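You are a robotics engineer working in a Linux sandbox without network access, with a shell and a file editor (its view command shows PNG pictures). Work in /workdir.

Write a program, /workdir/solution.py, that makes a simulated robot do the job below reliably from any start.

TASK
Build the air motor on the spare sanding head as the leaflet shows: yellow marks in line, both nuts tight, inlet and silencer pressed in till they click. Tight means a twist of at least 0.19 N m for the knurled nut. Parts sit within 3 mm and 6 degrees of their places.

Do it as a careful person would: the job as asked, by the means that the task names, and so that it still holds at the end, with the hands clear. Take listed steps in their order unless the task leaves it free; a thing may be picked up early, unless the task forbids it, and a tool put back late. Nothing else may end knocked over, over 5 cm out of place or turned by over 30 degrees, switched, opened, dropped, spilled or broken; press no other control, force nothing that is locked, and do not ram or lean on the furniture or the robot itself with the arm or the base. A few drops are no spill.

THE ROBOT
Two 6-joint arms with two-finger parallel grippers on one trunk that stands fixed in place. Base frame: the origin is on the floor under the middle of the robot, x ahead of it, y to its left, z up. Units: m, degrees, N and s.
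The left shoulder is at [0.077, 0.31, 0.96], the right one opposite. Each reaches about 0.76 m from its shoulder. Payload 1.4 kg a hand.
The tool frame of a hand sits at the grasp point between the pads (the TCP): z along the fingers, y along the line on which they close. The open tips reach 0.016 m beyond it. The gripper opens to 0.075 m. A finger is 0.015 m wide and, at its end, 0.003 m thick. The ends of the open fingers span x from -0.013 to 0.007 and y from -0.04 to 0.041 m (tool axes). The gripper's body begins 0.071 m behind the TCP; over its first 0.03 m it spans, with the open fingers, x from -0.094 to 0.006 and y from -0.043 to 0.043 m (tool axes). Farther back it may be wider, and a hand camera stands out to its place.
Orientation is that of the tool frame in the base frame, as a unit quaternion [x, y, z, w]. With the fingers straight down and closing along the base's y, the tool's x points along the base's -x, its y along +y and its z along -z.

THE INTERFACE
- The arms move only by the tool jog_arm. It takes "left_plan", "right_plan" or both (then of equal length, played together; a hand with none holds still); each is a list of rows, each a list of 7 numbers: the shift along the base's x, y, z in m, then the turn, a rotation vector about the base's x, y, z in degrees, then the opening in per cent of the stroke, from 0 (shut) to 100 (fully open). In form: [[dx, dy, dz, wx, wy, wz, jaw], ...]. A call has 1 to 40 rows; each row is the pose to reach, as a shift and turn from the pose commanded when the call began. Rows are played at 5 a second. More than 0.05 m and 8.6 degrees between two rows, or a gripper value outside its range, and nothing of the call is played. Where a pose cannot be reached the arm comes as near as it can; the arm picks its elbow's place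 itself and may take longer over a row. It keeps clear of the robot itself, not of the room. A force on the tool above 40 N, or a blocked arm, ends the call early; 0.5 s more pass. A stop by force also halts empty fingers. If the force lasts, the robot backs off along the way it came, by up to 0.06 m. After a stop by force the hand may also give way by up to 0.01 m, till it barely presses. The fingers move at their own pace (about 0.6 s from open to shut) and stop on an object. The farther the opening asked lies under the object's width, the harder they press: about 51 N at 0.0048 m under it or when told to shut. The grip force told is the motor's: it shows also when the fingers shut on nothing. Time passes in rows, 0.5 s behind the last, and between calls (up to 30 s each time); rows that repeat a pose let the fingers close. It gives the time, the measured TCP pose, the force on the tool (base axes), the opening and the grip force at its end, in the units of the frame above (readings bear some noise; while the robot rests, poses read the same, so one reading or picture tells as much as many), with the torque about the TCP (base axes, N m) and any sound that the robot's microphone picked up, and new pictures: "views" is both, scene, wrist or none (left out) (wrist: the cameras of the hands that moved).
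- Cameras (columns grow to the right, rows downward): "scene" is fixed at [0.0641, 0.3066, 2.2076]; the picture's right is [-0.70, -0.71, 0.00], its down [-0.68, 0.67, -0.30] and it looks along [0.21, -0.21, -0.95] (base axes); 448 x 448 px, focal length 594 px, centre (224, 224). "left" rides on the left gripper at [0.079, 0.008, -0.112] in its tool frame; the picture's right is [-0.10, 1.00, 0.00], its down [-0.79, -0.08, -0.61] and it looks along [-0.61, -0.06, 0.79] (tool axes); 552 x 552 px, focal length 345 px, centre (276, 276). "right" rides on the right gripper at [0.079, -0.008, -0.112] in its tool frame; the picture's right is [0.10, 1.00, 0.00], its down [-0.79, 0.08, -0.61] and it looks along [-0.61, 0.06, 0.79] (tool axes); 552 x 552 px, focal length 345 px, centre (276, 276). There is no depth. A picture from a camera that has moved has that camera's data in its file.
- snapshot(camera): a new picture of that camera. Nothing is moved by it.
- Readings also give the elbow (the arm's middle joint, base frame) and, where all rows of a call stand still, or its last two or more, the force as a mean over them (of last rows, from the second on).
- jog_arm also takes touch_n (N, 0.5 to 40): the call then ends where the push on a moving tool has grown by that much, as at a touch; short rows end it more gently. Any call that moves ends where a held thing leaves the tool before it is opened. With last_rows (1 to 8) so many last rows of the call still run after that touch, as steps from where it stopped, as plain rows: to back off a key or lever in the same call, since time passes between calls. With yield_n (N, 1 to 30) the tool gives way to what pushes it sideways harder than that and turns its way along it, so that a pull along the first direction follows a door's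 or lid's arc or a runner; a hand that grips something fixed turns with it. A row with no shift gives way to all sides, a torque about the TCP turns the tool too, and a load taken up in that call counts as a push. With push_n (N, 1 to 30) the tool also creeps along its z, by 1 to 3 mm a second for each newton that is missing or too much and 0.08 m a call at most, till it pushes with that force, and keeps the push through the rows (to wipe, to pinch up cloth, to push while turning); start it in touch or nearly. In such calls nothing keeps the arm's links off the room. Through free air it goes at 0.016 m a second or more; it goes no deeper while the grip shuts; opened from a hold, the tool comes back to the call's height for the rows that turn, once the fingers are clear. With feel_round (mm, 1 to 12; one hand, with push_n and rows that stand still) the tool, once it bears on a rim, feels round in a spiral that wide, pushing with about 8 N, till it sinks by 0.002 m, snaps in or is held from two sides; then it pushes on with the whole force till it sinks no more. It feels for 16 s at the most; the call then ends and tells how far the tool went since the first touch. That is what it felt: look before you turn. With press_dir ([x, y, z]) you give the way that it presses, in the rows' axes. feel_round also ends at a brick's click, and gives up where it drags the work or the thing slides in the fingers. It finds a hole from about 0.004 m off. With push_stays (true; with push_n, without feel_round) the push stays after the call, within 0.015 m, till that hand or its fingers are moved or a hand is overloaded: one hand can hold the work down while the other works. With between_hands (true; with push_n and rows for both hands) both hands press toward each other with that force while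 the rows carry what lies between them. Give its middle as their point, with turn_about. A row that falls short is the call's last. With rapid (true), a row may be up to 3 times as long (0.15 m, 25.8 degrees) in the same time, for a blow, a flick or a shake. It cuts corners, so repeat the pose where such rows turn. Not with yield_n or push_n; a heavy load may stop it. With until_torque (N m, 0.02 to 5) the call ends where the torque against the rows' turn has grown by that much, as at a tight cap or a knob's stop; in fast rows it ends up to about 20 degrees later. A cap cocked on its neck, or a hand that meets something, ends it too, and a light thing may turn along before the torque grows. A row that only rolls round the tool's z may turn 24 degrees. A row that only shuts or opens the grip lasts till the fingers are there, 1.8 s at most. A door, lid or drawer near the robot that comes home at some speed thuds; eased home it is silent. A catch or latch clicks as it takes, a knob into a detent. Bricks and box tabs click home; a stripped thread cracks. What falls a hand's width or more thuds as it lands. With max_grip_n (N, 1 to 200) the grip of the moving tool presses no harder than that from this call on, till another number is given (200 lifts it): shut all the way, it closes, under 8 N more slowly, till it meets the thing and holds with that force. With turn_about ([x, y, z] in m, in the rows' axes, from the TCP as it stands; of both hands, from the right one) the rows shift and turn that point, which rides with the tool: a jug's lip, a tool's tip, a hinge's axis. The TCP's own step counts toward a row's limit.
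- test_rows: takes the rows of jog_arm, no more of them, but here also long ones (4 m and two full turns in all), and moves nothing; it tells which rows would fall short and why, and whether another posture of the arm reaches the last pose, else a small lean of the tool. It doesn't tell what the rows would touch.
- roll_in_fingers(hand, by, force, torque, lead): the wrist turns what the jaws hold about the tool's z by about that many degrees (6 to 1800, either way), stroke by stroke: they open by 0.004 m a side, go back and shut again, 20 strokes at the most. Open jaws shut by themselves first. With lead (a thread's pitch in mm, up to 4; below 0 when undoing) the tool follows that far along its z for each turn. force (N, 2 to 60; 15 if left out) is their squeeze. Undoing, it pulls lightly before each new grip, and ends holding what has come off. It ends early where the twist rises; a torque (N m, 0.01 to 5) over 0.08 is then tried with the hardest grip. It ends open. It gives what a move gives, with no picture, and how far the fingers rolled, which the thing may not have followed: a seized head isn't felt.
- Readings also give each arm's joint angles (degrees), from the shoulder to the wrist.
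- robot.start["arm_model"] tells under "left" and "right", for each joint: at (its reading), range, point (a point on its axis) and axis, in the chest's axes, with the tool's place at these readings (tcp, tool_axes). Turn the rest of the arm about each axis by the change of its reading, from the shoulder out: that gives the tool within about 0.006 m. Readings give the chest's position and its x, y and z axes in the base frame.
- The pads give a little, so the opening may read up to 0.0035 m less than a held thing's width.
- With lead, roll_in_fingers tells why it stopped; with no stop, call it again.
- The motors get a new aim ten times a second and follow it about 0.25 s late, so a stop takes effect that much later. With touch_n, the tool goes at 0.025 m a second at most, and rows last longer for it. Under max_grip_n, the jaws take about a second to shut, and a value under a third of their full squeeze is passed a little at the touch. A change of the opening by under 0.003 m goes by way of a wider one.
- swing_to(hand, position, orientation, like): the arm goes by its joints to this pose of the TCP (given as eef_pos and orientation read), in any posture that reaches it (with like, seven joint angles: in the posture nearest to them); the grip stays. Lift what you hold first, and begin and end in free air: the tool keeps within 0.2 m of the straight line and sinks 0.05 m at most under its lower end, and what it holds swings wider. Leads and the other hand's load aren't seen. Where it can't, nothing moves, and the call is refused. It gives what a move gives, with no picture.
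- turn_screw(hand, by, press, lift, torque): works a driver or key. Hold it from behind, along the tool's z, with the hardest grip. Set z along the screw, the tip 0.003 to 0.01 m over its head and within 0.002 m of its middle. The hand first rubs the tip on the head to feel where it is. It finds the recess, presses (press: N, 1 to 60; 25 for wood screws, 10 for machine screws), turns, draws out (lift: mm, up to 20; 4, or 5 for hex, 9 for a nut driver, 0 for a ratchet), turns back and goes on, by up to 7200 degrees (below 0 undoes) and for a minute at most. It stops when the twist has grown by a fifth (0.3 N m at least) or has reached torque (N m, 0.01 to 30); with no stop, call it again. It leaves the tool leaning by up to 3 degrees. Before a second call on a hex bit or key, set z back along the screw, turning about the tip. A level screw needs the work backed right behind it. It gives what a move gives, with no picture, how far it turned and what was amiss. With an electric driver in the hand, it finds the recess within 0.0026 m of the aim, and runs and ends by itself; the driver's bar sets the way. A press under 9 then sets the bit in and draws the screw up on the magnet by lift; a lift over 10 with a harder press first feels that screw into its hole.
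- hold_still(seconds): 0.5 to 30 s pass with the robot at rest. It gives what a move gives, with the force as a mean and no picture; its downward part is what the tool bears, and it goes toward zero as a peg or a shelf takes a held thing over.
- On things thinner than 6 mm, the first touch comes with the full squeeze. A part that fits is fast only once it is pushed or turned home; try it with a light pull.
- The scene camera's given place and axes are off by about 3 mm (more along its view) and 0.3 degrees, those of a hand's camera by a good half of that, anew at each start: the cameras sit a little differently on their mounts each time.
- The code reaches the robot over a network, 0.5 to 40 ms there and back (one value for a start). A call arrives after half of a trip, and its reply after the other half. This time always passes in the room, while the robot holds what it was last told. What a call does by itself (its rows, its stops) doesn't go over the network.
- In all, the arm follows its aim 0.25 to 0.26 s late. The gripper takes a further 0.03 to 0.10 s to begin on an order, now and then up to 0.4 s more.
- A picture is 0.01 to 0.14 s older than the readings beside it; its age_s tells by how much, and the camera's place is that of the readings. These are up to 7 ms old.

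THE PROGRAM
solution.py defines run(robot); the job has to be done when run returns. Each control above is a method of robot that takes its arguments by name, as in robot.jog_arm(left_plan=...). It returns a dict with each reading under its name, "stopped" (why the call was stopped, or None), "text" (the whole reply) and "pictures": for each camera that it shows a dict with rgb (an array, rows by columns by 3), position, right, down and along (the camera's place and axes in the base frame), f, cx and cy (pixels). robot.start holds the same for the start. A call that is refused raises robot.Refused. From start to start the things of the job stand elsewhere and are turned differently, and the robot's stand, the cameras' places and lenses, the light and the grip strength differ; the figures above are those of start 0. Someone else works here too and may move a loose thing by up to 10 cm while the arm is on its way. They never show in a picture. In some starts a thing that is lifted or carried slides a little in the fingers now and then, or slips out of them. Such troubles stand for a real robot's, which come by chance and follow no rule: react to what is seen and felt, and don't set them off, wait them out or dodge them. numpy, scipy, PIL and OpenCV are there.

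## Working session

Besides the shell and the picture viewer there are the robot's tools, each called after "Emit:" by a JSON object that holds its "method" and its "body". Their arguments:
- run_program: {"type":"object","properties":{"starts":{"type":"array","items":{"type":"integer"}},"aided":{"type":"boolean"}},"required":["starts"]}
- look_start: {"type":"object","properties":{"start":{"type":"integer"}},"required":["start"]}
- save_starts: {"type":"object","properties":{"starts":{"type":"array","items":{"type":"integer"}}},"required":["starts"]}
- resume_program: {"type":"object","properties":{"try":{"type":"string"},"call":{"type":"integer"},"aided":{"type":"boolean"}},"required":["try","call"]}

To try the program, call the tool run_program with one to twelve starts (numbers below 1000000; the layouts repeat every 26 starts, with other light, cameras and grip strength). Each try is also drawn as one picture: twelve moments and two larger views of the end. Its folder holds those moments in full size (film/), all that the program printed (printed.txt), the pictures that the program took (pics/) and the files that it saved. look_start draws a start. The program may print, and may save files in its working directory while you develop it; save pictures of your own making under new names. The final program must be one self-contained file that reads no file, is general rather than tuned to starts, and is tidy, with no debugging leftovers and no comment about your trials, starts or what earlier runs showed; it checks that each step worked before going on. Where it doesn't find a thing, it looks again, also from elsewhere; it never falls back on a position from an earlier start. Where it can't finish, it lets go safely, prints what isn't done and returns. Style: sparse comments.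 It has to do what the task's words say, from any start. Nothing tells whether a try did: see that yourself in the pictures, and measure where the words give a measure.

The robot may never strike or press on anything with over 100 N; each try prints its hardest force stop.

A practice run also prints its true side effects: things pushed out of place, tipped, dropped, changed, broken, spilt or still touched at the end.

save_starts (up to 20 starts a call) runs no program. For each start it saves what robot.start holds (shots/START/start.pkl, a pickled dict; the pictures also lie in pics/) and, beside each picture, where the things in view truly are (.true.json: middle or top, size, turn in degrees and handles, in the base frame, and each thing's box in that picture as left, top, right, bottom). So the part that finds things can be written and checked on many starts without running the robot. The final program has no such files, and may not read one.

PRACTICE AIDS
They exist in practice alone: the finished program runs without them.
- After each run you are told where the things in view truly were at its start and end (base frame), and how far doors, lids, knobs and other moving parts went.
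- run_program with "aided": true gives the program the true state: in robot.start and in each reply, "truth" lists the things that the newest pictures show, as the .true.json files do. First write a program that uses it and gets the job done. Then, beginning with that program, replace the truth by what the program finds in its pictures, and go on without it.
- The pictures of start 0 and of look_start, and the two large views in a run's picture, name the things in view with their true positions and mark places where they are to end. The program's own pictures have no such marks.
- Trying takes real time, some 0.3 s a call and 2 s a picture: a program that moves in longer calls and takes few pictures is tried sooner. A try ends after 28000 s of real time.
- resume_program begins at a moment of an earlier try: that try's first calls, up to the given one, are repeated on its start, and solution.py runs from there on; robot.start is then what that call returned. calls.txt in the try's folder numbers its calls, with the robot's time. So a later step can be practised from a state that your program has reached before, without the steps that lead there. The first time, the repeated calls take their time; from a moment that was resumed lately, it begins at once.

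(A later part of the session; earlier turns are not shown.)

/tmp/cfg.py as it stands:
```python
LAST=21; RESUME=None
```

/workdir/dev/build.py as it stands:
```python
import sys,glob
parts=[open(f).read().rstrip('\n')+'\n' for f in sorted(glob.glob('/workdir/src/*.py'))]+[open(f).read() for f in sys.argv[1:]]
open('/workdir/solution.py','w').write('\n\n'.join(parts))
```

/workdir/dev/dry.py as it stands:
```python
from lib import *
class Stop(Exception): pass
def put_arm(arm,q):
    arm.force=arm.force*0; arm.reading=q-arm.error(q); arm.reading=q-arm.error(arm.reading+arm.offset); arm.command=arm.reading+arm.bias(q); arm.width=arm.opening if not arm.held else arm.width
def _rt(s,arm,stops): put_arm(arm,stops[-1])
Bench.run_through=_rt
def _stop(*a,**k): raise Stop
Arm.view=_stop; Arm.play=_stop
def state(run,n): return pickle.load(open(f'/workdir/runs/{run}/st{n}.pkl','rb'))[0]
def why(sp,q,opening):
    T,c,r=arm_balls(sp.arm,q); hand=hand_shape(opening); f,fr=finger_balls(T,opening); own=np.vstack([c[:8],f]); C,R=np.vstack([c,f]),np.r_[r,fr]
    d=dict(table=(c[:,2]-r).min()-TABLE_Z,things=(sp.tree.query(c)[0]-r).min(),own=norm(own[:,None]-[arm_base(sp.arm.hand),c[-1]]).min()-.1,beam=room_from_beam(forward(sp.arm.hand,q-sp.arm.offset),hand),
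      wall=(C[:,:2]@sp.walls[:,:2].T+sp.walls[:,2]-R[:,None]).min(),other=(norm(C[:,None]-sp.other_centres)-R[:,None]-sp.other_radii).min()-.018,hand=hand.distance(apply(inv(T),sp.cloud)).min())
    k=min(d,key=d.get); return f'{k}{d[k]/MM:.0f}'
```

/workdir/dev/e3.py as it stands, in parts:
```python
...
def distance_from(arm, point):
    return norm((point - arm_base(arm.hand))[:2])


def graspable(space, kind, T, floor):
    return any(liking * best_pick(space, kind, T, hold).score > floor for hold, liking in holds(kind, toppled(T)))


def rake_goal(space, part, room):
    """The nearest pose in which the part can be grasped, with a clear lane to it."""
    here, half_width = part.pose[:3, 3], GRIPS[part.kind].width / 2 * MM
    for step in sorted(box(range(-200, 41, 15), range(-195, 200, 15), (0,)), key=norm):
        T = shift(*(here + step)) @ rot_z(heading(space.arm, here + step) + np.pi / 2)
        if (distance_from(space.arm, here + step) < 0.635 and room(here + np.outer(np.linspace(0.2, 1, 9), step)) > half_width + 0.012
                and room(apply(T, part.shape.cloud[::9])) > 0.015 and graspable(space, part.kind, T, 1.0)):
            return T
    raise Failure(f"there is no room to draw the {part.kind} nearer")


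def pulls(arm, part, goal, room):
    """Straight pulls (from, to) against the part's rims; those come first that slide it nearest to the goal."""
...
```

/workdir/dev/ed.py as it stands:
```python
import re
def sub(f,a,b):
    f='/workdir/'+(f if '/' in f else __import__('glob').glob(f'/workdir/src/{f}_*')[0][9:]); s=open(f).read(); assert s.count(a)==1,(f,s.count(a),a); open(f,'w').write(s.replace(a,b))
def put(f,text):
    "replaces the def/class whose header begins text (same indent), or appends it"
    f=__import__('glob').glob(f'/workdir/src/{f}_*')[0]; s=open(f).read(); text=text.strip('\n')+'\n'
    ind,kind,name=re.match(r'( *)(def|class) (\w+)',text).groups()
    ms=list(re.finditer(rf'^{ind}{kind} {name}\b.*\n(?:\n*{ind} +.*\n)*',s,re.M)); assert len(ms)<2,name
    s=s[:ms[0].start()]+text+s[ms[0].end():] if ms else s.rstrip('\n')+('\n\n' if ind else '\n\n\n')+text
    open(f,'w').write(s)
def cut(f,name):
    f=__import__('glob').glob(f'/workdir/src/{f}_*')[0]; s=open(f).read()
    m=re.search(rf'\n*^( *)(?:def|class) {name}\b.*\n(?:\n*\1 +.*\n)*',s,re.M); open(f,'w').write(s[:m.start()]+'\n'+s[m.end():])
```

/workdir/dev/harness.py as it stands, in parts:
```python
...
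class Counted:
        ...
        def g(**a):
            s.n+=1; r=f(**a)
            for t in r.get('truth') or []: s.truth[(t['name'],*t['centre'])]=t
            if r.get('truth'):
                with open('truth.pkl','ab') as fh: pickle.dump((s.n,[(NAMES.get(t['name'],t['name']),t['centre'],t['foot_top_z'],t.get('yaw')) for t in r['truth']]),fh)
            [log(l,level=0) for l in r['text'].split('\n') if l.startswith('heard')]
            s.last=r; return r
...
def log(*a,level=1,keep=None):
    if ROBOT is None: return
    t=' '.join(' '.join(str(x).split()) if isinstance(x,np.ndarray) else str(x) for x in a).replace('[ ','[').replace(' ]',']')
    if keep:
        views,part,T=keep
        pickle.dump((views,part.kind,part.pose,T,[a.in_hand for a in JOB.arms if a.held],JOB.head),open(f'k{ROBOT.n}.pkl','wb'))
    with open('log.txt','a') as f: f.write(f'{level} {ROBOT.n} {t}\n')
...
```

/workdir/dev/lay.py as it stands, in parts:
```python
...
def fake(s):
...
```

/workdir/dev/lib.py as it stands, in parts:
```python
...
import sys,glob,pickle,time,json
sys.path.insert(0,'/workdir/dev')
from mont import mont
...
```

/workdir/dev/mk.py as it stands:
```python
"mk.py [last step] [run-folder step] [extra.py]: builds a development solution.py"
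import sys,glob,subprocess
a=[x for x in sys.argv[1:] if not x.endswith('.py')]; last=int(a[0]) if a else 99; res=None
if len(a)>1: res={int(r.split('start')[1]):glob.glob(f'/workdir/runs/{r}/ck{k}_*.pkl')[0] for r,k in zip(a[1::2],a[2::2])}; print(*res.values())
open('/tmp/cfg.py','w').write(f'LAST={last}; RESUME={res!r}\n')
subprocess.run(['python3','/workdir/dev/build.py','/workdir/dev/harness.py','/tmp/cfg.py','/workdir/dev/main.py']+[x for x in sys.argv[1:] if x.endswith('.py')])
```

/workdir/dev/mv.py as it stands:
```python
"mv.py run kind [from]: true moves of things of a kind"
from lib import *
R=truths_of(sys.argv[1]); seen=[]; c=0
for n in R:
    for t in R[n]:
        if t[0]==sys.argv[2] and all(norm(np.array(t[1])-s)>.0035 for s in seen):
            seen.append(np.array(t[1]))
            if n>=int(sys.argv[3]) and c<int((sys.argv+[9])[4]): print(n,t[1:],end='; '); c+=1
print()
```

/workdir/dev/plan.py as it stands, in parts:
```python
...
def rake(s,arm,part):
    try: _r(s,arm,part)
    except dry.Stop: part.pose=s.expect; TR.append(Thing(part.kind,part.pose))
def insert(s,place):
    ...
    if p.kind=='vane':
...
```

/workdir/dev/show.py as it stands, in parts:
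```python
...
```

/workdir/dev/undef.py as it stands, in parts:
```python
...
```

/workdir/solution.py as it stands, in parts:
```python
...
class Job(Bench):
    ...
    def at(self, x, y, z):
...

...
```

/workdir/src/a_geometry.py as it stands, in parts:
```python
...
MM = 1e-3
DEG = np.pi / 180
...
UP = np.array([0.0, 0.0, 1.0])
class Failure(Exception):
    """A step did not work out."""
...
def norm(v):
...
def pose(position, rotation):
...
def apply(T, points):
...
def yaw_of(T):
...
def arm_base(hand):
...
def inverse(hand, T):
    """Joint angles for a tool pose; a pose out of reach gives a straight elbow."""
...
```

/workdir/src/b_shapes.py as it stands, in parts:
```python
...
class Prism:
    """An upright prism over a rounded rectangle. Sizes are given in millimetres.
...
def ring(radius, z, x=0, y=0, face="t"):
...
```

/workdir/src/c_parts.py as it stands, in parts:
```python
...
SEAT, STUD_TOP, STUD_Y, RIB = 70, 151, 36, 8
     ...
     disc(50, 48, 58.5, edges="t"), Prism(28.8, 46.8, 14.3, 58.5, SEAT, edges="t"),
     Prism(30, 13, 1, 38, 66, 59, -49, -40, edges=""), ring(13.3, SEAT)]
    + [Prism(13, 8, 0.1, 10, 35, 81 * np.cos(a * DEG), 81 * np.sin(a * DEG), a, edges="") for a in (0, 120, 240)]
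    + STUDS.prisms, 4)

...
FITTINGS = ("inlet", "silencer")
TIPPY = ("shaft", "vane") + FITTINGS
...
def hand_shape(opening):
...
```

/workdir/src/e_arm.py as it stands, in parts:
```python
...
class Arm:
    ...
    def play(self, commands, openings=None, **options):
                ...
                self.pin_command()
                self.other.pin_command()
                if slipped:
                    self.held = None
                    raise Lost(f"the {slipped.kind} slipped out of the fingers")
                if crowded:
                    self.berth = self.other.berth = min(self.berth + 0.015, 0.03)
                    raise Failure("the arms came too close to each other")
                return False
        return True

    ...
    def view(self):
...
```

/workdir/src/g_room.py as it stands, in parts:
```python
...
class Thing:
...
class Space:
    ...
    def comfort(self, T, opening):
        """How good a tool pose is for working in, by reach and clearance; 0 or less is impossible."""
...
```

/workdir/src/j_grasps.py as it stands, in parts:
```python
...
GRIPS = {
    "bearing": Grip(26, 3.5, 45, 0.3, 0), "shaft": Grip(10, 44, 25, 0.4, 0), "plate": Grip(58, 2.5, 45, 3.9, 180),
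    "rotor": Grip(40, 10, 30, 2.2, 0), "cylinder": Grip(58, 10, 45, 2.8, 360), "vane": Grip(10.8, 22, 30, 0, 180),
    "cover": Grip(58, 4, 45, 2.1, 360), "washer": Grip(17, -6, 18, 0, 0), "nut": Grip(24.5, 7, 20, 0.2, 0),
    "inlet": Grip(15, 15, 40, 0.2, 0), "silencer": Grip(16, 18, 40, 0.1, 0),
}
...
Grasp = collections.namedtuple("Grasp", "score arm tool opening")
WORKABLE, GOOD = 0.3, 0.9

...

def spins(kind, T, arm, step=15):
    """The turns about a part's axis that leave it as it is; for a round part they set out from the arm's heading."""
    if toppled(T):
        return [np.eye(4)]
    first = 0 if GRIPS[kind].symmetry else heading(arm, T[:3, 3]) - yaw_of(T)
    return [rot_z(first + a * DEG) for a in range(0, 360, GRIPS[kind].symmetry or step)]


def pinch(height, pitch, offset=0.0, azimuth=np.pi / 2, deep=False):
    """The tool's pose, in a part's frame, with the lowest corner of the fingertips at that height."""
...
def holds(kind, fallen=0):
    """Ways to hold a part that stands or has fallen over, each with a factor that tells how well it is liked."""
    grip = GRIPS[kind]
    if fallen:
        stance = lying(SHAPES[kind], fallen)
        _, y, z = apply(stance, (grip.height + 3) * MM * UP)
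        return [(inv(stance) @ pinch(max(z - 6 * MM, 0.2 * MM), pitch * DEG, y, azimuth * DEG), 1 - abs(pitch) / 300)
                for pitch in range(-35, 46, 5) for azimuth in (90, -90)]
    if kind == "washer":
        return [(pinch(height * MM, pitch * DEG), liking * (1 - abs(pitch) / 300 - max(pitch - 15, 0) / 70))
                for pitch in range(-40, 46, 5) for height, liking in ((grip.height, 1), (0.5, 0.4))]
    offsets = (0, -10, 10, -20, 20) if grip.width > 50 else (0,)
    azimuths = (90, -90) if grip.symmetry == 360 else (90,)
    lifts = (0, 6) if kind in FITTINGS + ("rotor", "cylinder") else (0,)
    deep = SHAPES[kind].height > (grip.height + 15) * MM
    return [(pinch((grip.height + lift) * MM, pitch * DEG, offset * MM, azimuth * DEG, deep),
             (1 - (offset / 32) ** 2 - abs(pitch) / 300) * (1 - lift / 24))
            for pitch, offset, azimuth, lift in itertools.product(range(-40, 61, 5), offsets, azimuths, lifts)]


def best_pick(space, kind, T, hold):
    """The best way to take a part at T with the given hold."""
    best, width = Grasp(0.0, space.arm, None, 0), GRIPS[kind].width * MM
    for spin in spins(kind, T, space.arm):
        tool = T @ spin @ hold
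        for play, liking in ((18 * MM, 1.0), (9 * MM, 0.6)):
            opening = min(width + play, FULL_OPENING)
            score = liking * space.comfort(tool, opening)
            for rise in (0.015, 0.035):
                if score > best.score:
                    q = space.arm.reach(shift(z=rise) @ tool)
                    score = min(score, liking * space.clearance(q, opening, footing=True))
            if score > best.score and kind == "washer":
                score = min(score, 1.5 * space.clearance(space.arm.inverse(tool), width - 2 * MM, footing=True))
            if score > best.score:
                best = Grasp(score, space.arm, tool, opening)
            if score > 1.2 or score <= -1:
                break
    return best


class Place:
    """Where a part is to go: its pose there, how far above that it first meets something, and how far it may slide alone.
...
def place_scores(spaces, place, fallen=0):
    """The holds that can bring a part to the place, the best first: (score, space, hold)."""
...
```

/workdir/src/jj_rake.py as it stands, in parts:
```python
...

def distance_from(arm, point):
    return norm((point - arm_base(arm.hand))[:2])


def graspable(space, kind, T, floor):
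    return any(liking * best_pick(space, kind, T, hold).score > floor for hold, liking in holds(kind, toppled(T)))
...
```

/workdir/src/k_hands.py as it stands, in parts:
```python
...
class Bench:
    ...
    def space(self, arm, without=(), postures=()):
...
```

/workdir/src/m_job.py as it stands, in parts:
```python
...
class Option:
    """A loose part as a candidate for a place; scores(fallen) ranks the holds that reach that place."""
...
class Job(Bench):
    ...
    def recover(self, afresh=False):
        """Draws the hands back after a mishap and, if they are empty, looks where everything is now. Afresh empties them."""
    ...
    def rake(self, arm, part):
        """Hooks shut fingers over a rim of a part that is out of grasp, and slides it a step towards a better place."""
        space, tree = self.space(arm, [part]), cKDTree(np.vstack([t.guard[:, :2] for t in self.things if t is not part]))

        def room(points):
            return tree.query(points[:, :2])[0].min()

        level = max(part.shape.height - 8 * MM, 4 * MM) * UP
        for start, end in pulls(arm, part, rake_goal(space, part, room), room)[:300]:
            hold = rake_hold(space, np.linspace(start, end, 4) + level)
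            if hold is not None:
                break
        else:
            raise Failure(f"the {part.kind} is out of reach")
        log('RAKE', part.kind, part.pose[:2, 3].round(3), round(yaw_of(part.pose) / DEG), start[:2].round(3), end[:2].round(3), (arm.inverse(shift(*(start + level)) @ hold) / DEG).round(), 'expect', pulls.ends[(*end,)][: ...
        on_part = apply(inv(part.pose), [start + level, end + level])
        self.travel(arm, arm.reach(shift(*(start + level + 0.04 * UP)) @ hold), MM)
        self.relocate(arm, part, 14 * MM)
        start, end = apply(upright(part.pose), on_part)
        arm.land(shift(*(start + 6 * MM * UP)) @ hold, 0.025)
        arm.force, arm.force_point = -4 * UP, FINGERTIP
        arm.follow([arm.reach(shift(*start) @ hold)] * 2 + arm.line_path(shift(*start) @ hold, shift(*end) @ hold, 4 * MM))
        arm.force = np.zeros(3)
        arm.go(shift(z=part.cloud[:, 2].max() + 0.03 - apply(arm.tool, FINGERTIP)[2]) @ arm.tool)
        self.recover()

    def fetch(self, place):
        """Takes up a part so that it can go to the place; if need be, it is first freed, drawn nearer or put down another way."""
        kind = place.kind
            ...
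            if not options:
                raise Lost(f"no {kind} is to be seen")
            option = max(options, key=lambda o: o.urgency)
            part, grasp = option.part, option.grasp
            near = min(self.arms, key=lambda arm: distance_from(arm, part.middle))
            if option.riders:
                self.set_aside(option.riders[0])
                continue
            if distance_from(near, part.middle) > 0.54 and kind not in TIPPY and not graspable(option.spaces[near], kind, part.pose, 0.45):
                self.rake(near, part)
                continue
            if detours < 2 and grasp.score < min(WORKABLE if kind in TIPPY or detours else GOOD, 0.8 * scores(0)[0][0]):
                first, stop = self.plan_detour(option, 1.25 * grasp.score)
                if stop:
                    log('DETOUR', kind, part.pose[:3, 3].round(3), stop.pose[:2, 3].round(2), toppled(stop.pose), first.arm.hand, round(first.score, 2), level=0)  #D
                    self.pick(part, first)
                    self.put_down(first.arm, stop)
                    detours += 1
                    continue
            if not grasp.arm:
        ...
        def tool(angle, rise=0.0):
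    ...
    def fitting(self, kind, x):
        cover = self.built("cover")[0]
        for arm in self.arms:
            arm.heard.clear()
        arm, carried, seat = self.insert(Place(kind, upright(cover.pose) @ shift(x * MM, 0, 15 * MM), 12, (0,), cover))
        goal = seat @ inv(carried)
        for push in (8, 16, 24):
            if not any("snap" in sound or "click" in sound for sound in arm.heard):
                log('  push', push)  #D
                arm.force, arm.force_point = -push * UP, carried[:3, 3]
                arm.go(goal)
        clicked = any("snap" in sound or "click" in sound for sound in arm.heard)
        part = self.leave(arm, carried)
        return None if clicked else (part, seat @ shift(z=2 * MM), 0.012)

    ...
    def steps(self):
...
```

View /workdir/view/a.png

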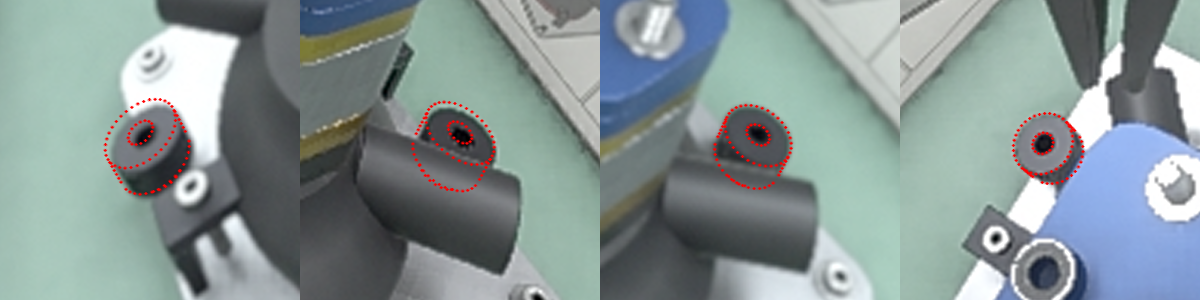

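```bash
cd /workdir/dev; cat > /tmp/e4.py <<'EOF'
import sys; sys.path.insert(0,'/workdir/dev')
from ed import *
sub('c','''     Prism(30, 13, 1, 38, 66, 59, -49, -40, edges=""), ring(13.3, SEAT)]
''','''     ring(13.3, SEAT)]
    + [Prism(30, half, 1, 52 - rise, 52 + rise, 59, -49, -40, edges="") for half, rise in ((12.5, 5), (9.5, 9.5), (5, 13))]
''')
sub('j','''    lifts = (0, 6) if kind in FITTINGS + ("rotor", "cylinder") else (0,)''','''    lifts = (0, 6) if kind in FITTINGS + ("rotor", "cylinder") else (0, 4.5) if kind == "nut" else (0,)''')
sub('jj','''    """The nearest pose in which the part can be grasped, with a clear lane to it."""''','''    """The nearest pose in which the part can be grasped, with a clear lane to it; None if there is no such lane."""''')
sub('jj','''    raise Failure(f"there is no room to draw the {part.kind} nearer")''','''    return None''')
sub('m','''slides it a step towards a better place."""
''','''slides it a step towards a better place.

        Returns False if that cannot be done.
        """
''')
sub('m','''        level = max(part.shape.height - 8 * MM, 4 * MM) * UP
        for start, end in pulls(arm, part, rake_goal(space, part, room), room)[:300]:''','''        level, goal = max(part.shape.height - 8 * MM, 4 * MM) * UP, rake_goal(space, part, room)
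        for start, end in pulls(arm, part, goal, room)[:300] if goal is not None else ():''')
sub('m','''            raise Failure(f"the {part.kind} is out of reach")''','''            return False''')
sub('m','''        self.recover()

    def fetch''','''        self.recover()
        return True

    def fetch''')
sub('m','''            if distance_from(near, part.middle) > 0.54 and kind not in TIPPY and not graspable(option.spaces[near], kind, part.pose, 0.45):
                self.rake(near, part)
                continue''','''            far = distance_from(near, part.middle) > 0.54 and not graspable(option.spaces[near], kind, part.pose, 0.45)
            if far and kind not in TIPPY and self.rake(near, part):
                continue''')
EOF
python3 /tmp/e4.py; V=1 python3 plan.py 1; ./st 035_start80 19 2 | head -24; ls ../runs/035_start80/st*
```

```text
1 15 DETOUR cylinder [.398 .262 .74 ] [.36 .26] 0 left 1.67
   DETOUR cover [ .309 -.397 .74 ] [ .34 -.42] 0 right 1.59
   FETCH nut [.534 .009 .75 ] right .17 pitch 20
889 STEP 19 1727 None
889 FETCH inlet [.673 -.094 .74] right .31 pitch 45
891 relocate inlet [6.8 -3.7 2.3 0 0 0] .46 38
893 relocate inlet [.4 -1.5 -.1 0 0 0] .38 21
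893 TROUBLE the inlet is not where it was
930 STOCK missing [] []
930 FETCH inlet [.674 -.094 .74] right .28 pitch 45
932 relocate inlet [.7 1.4 -.3 0 0 0] .82 33
934 relocate inlet [0 0 0 0 0 0] .0 15
934 pick miss [-.5 2.7 -2.7] [.1 .4 0]
936 relocate inlet [0 0 0 0 0 0] .0 1
936 pick miss [-5.8 -.3 -9.3] [-.3 1.2 .1]
937 pick miss [.3 .9 -1.3] [-.1 .7 .3]
938 width .3 .1
940 TROUBLE the fingers missed the inlet
976 STOCK missing [] [('inlet', .73, 90)]
976 TROUBLE no grasp takes the inlet to its place
1010 STOCK missing [] [('inlet', .73, 90)]
1010 TROUBLE no grasp takes the inlet to its place
1044 STOCK missing [] [('inlet', .73, 90)]
1044 TROUBLE no grasp takes the inlet to its place
1078 STOCK missing [] [('inlet', .75, 90)]
1078 TROUBLE no grasp takes the inlet to its place
1078 Traceback (most recent call last):
../runs/035_start80/st1010.pkl
../runs/035_start80/st1044.pkl
../runs/035_start80/st1078.pkl
../runs/035_start80/st256.pkl
../runs/035_start80/st893.pkl
../runs/035_start80/st940.pkl
../runs/035_start80/st976.pkl
```

```bash
cd /workdir/dev; python3 mv.py 035_start80 inlet 880 6; cat > g7.py <<'EOF'
from dry import *
J=state('035_start80',893); part=[t for t in J.things if t.kind=='inlet'][0]; arm=J.arms[1]; print((arm.offset/DEG).round(1),part.pose[:3,3],J.head[:3,3],[ (t.pose[:3,3].round(3),round(yaw_of(t.pose)/DEG)) for t in J.things if t.kind=='leaflet'])
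sp=J.space(arm,[part]); kind='inlet'
for hgt in (15,21):
    R=[]
    for pitch in range(20,66,5):
      r=[]
      for sp_ in spins(kind,part.pose,arm,5):
        T=part.pose@sp_@pinch(hgt*MM,pitch*DEG,deep=True); o=.033; sc=sp.comfort(T,o)
        if sc>-1: r.append((round(float(sc),2),pitch,(arm.inverse(T)/DEG).round().astype(int).tolist(),why(sp,arm.inverse(T),o)))
      R+=sorted(r)[-1:]
    print(hgt,*R,sep='\n   ')
EOF
python3 g7.py;  python3 show.py 035_start80 891 893 932 934 pad=3 size=300
```

```text
938 ([0.656, -0.046, 0.747], [0.738, 0.757], -35.0); 939 ([0.663, -0.05, 0.748], [0.737, 0.758], 145.0); 
[-0.1  0.3 -1.  -5.3  0.1  0.9] [ 0.67927576 -0.09768082  0.74234011] [ 0.5368728  -0.05212458  0.74      ] [(array([0.736, 0.057, 0.743]), -7)]
15
   (0.34, 45, [16, 79, 35, 22, 5, 4], 'hand6')
   (0.31, 50, [16, 73, 51, 7, 6, 4], 'hand2')
   (-0.01, 55, [24, 80, 38, 17, -32, -27], 'things-17')
   (-0.45, 60, [26, 80, 39, 12, -39, -30], 'things-29')
   (-0.84, 65, [28, 83, 37, 10, -47, -32], 'things-32')
21
   (0.29, 45, [17, 78, 35, 22, 1, 0], 'things10')
   (0.66, 50, [15, 73, 49, 9, 10, 8], 'hand4')
   (0.1, 55, [16, 69, 61, -4, 6, 3], 'things1')
   (-0.26, 60, [26, 80, 40, 13, -39, -30], 'things-23')
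   (-0.67, 65, [28, 82, 37, 10, -47, -32], 'things-32')
```

View /workdir/view/a.png

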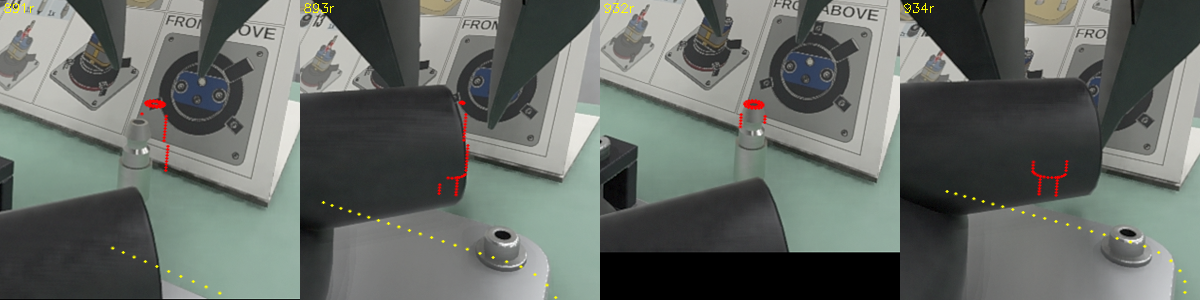

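```bash
cd /workdir/dev; cat > /tmp/e5.py <<'EOF'
import sys; sys.path.insert(0,'/workdir/dev')
from ed import *
cut('jj','distance_from')
sub('j','''def spins(kind''','''def distance_from(arm, point):
    return norm((point - arm_base(arm.hand))[:2])


def spins(kind''')
sub('j','WORKABLE, GOOD = 0.3, 0.9','WORKABLE, GOOD, FAR = 0.3, 0.9, 0.54')
sub('j','for spin in spins(kind, T, space.arm):','for spin in spins(kind, T, space.arm, 5 if distance_from(space.arm, T[:3, 3]) > FAR else 15):')
sub('m','part.middle) > 0.54 and','part.middle) > FAR and')
EOF
python3 /tmp/e5.py; head -8 ../src/jj_rake.py; (python3 plan.py $(seq 0 12) > /tmp/p1 2>&1 &  python3 plan.py $(seq 13 25) > /tmp/p2 2>&1; wait); cat /tmp/p1 /tmp/p2
```

```text
# ---------------------------------------------------------------- drawing far parts nearer

RAKE_REACH, RAKE_GAP, SUPPORT_RADIUS = 0.762, 9 * MM, 0.035


def graspable(space, kind, T, floor):
    return any(liking * best_pick(space, kind, T, hold).score > floor for hold, liking in holds(kind, toppled(T)))

0 9 
1 17 DETOUR cylinder; DETOUR cover; FETCH nut left .35
2 7 DETOUR cylinder; DETOUR cover
3 7 DETOUR cylinder; DETOUR plate
4 10 DETOUR cylinder; ASIDE inlet; DETOUR plate; DETOUR cover; RAKE nut; DETOUR nut
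5 12 DETOUR cylinder
6 12 
7 8 DETOUR cover
8 16 DETOUR plate; DETOUR cover
9 9 DETOUR cover; FAIL 20 no silencer is to be seen
10 14 DETOUR cover
11 17 DETOUR cylinder; FETCH vane left .52; DETOUR plate
12 18 DETOUR cylinder; FETCH vane left .5; DETOUR cover
13 12 DETOUR plate
14 2 RAKE cylinder; FAIL 4 no grasp takes the cylinder to its place
15 10 DETOUR cylinder; DETOUR plate
16 10 DETOUR plate; DETOUR cylinder; DETOUR plate; DETOUR cover
17 12 
18 17 DETOUR plate; FETCH bearing right .74
19 14 DETOUR cylinder; DETOUR cover; DETOUR washer
20 10 DETOUR plate
21 5 ASIDE silencer; RAKE plate; FAIL 10 no grasp takes the plate to its place
22 10 RAKE cylinder; DETOUR cylinder; RAKE cover; DETOUR cover; FAIL 17 no nut is to be seen
23 13 RAKE rotor; DETOUR rotor; DETOUR plate
24 18 RAKE bearing; FETCH bearing right .28; DETOUR cover; DETOUR washer
25 13 DETOUR plate; DETOUR cover; RAKE nut; DETOUR nut
```

```bash
cd /workdir/dev; sed -i 's/    try: _r(s,arm,part)/    try: return _r(s,arm,part)/; s/TR.append(Thing(part.kind,part.pose))$/TR.append(Thing(part.kind,part.pose)); return True/' plan.py; (V=1 python3 plan.py 14 21 19 > /tmp/p1 2>&1 &  V=1 python3 plan.py 24 16 9 > /tmp/p2 2>&1; wait); cat /tmp/p1 /tmp/p2
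```

```text
14 4 RAKE cylinder [.802 .337] 180 [.786 .335] [.675 .36 ] [ 9. 84. 54. -27. -1. 86.] expect [.699 .353] 165
   RAKE cylinder [.699 .353] 165 [.729 .317] [.677 .33 ] [ -1. 69. 58. 14. -6. -98.] expect [.676 .371] 135
   FAIL 7 no vane is to be seen
21 14 ASIDE silencer [ .369 -.293 .75 ] [ .32 -.42] right 1.9
   RAKE plate [.742 .222] 12 [.763 .169] [.75 .232] [-9. 85. 34. 18. 7. 97.] expect [.722 .271] 24
   RAKE plate [.722 .271] 24 [.753 .224] [.727 .282] [-5. 77. 5. 9. 7. 97.] expect [.692 .314] 36
   RAKE plate [.692 .314] 36 [.725 .269] [.712 .312] [ -5. 7. 6. 11. -6. -98.] expect [.675 .342] 48
   RAKE plate [.675 .342] 48 [.672 .394] [.654 .379] [ 4. 61. 93. -23. 28. 111.] expect [.671 .334] 58
   FETCH plate [.671 .334 .74 ] left .59 pitch 45
   RAKE cover [ .607 -.253] -137 [ .616 -.207] [ .576 -.244] [ 3. 57. 115. -51. 33. 107.] expect [ .595 -.28 ] -107
19 19 DETOUR cylinder [.35 .426 .74 ] [.31 .42] 0 left 1.65
   DETOUR cover [ .495 -.151 .74 ] [ .43 -.16] 0 right 1.49
   DETOUR washer [ .311 -.349 .756] [ .41 -.2 ] 0 right 1.58
24 31 RAKE bearing [ .639 -.104] 137 [ .66 -.099] [ .649 -.107] [ 13. 68. 61. 17. 6. -81.] expect [ .635 -.107] 136
   RAKE bearing [ .635 -.107] 136 [ .656 -.102] [ .644 -.109] [ 13. 71. 53. 27. 5. -81.] expect [ .631 -.109] 135
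   RAKE bearing [ .631 -.109] 135 [ .652 -.105] [ .631 -.117] [ 13. 69. 56. 26. 5. -81.] expect [ .618 -.116] 132
   DETOUR cover [ .352 -.177 .74 ] [ .34 -.12] 0 right 1.65
   DETOUR washer [ .457 -.259 .756] [ .42 -.12] 0 right 1.74
16 12 DETOUR plate [ .352 -.289 .74 ] [ .39 -.16] 0 right 1.29
   DETOUR cylinder [.524 .163 .74 ] [.39 .22] 0 left 1.41
   DETOUR plate [.315 .035 .74 ] [.35 .12] 0 left 1.34
   DETOUR cover [ .492 -.224 .74 ] [ .35 -.12] 0 right 1.34
9 11 DETOUR cover [ .541 -.463 .74 ] [ .36 -.24] 0 right 1.47
   FAIL 20 no silencer is to be seen
```

```bash
cd /workdir/dev; cat > g8.py <<'EOF'
from lay import *
def tower(J): return [Thing(k,J.at(0,0,z),built=True) for k,z in(('plate',70),('cylinder',80),('plate',110),('cover',120))]
for s in map(int,sys.argv[1:]):
    J=fake(s); J.things=[t for t in J.things if t.kind not in GRIPS or t.kind in('washer','nut')+FITTINGS]+tower(J); out=[]
    for y in (36,-36):
        place=Place('washer',J.at(0,y,136),15,(9,10.5))
        sc=functools.lru_cache(None)(lambda f:place_scores([J.space(a) for a in J.arms],place,f))
        o=max((Option(J,t,sc) for t in J.things if t.kind=='washer'),key=lambda o:o.urgency); g=o.grasp; J.things.remove(o.part)
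        out.append(f"{g.arm.hand[0]} {g.score:.2f} p{np.arcsin(-g.tool[2,0])/DEG:.0f} h{(apply(g.tool,hand_shape(.02).corners)[:,2].min()-o.part.pose[2,3])/MM:.0f} d{distance_from(g.arm,o.part.middle):.2f}" if g.arm else 'none')
    print(s,J.head[:2,3].round(2),*out,sep=' | ')
EOF
(python3 g8.py $(seq 0 12) > /tmp/p1 2>&1 &  python3 g8.py $(seq 13 25) > /tmp/p2 2>&1; wait); cat /tmp/p1 /tmp/p2
```

```text
0 | [ 0.49 -0.  ] | r 1.36 p30 h-6 d0.40 | r 1.61 p25 h-6 d0.40
1 | [0.44 0.05] | r 1.40 p30 h-6 d0.36 | r 1.66 p25 h-6 d0.36
2 | [ 0.54 -0.05] | r 1.29 p35 h-6 d0.41 | r 1.49 p30 h-6 d0.43
3 | [ 0.54 -0.05] | r 1.29 p35 h-6 d0.45 | r 1.49 p30 h-6 d0.44
4 | [ 0.54 -0.  ] | r 1.10 p40 h-6 d0.56 | r 1.34 p35 h-6 d0.57
5 | [ 0.44 -0.1 ] | r 1.88 p15 h-6 d0.37 | r 1.92 p0 h-5 d0.33
6 | [ 0.44 -0.05] | r 1.71 p-20 h-6 d0.26 | r 1.90 p-5 h-6 d0.28
7 | [ 0.49 -0.  ] | r 1.35 p35 h-6 d0.37 | r 1.61 p25 h-6 d0.35
8 | [ 0.39 -0.  ] | r 1.76 p20 h-6 d0.30 | r 1.90 p0 h-5 d0.29
9 | [ 0.49 -0.  ] | r 1.36 p35 h-6 d0.42 | r 1.61 p25 h-6 d0.42
10 | [0.44 0.05] | r 1.40 p30 h-6 d0.43 | r 1.67 p25 h-6 d0.45
11 | [ 0.39 -0.1 ] | r 1.92 p0 h-5 d0.36 | r 1.93 p0 h-5 d0.34
12 | [ 0.39 -0.1 ] | r 1.88 p-10 h-6 d0.28 | r 1.88 p-10 h-6 d0.25
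13 | [ 0.44 -0.  ] | r 1.59 p25 h-6 d0.35 | r 1.80 p15 h-6 d0.35
14 | [0.54 0.05] | r 0.88 p45 h-6 d0.49 | r 1.16 p40 h-6 d0.49
15 | [ 0.49 -0.05] | r 1.54 p25 h-6 d0.41 | r 1.67 p20 h-6 d0.41
16 | [0.52 0.  ] | r 1.19 p35 h-6 d0.42 | r 1.46 p30 h-6 d0.43
17 | [ 0.44 -0.  ] | r 1.59 p25 h-6 d0.35 | r 1.80 p15 h-6 d0.35
18 | [ 0.39 -0.05] | r 1.82 p-15 h-6 d0.25 | r 0.93 p0 h1 d0.22
19 | [0.44 0.05] | r 0.73 p-25 h-6 d0.26 | r 1.41 p-20 h-6 d0.25
20 | [ 0.47 -0.1 ] | r 1.77 p20 h-6 d0.41 | r 1.90 p15 h-6 d0.40
21 | [ 0.49 -0.1 ] | r 1.68 p25 h-6 d0.48 | r 1.81 p15 h-6 d0.48
22 | [0.44 0.  ] | r 1.59 p25 h-6 d0.35 | r 1.80 p15 h-6 d0.36
23 | [ 0.44 -0.05] | r 1.75 p20 h-6 d0.43 | r 1.90 p15 h-6 d0.41
24 | [0.49 0.1 ] | r 0.90 p45 h-6 d0.40 | r 1.25 p35 h-6 d0.41
25 | [ 0.49 -0.05] | r 1.53 p25 h-6 d0.39 | r 1.46 p-10 h-6 d0.40
```

```bash
cd /workdir/dev; python3 - <<'EOF'
from ed import *
sub('m','min(WORKABLE if kind in TIPPY or detours else GOOD,','min(WORKABLE if kind in (*TIPPY, "washer") or detours else GOOD,')
EOF
cat > exp_w.py <<'EOF'
def experiment(J):
    for i in (13,14):
        log("STEP",i,level=0)
        try: list(J.steps().values())[i]()
        except Failure as e: log('TROUBLE',e,level=-1); J.recover()
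        J.arms[0].view(); J.arms[1].view()
EOF
python3 mk.py 21 exp_w.py; python3 undef.py
```

```text
UNDEF log JOB
UNDEF dump_state JOB
UNDEF run JOB
UNUSED ['true_things', 'KEEP', 'extra', '__setstate__', '__getattr__']
```

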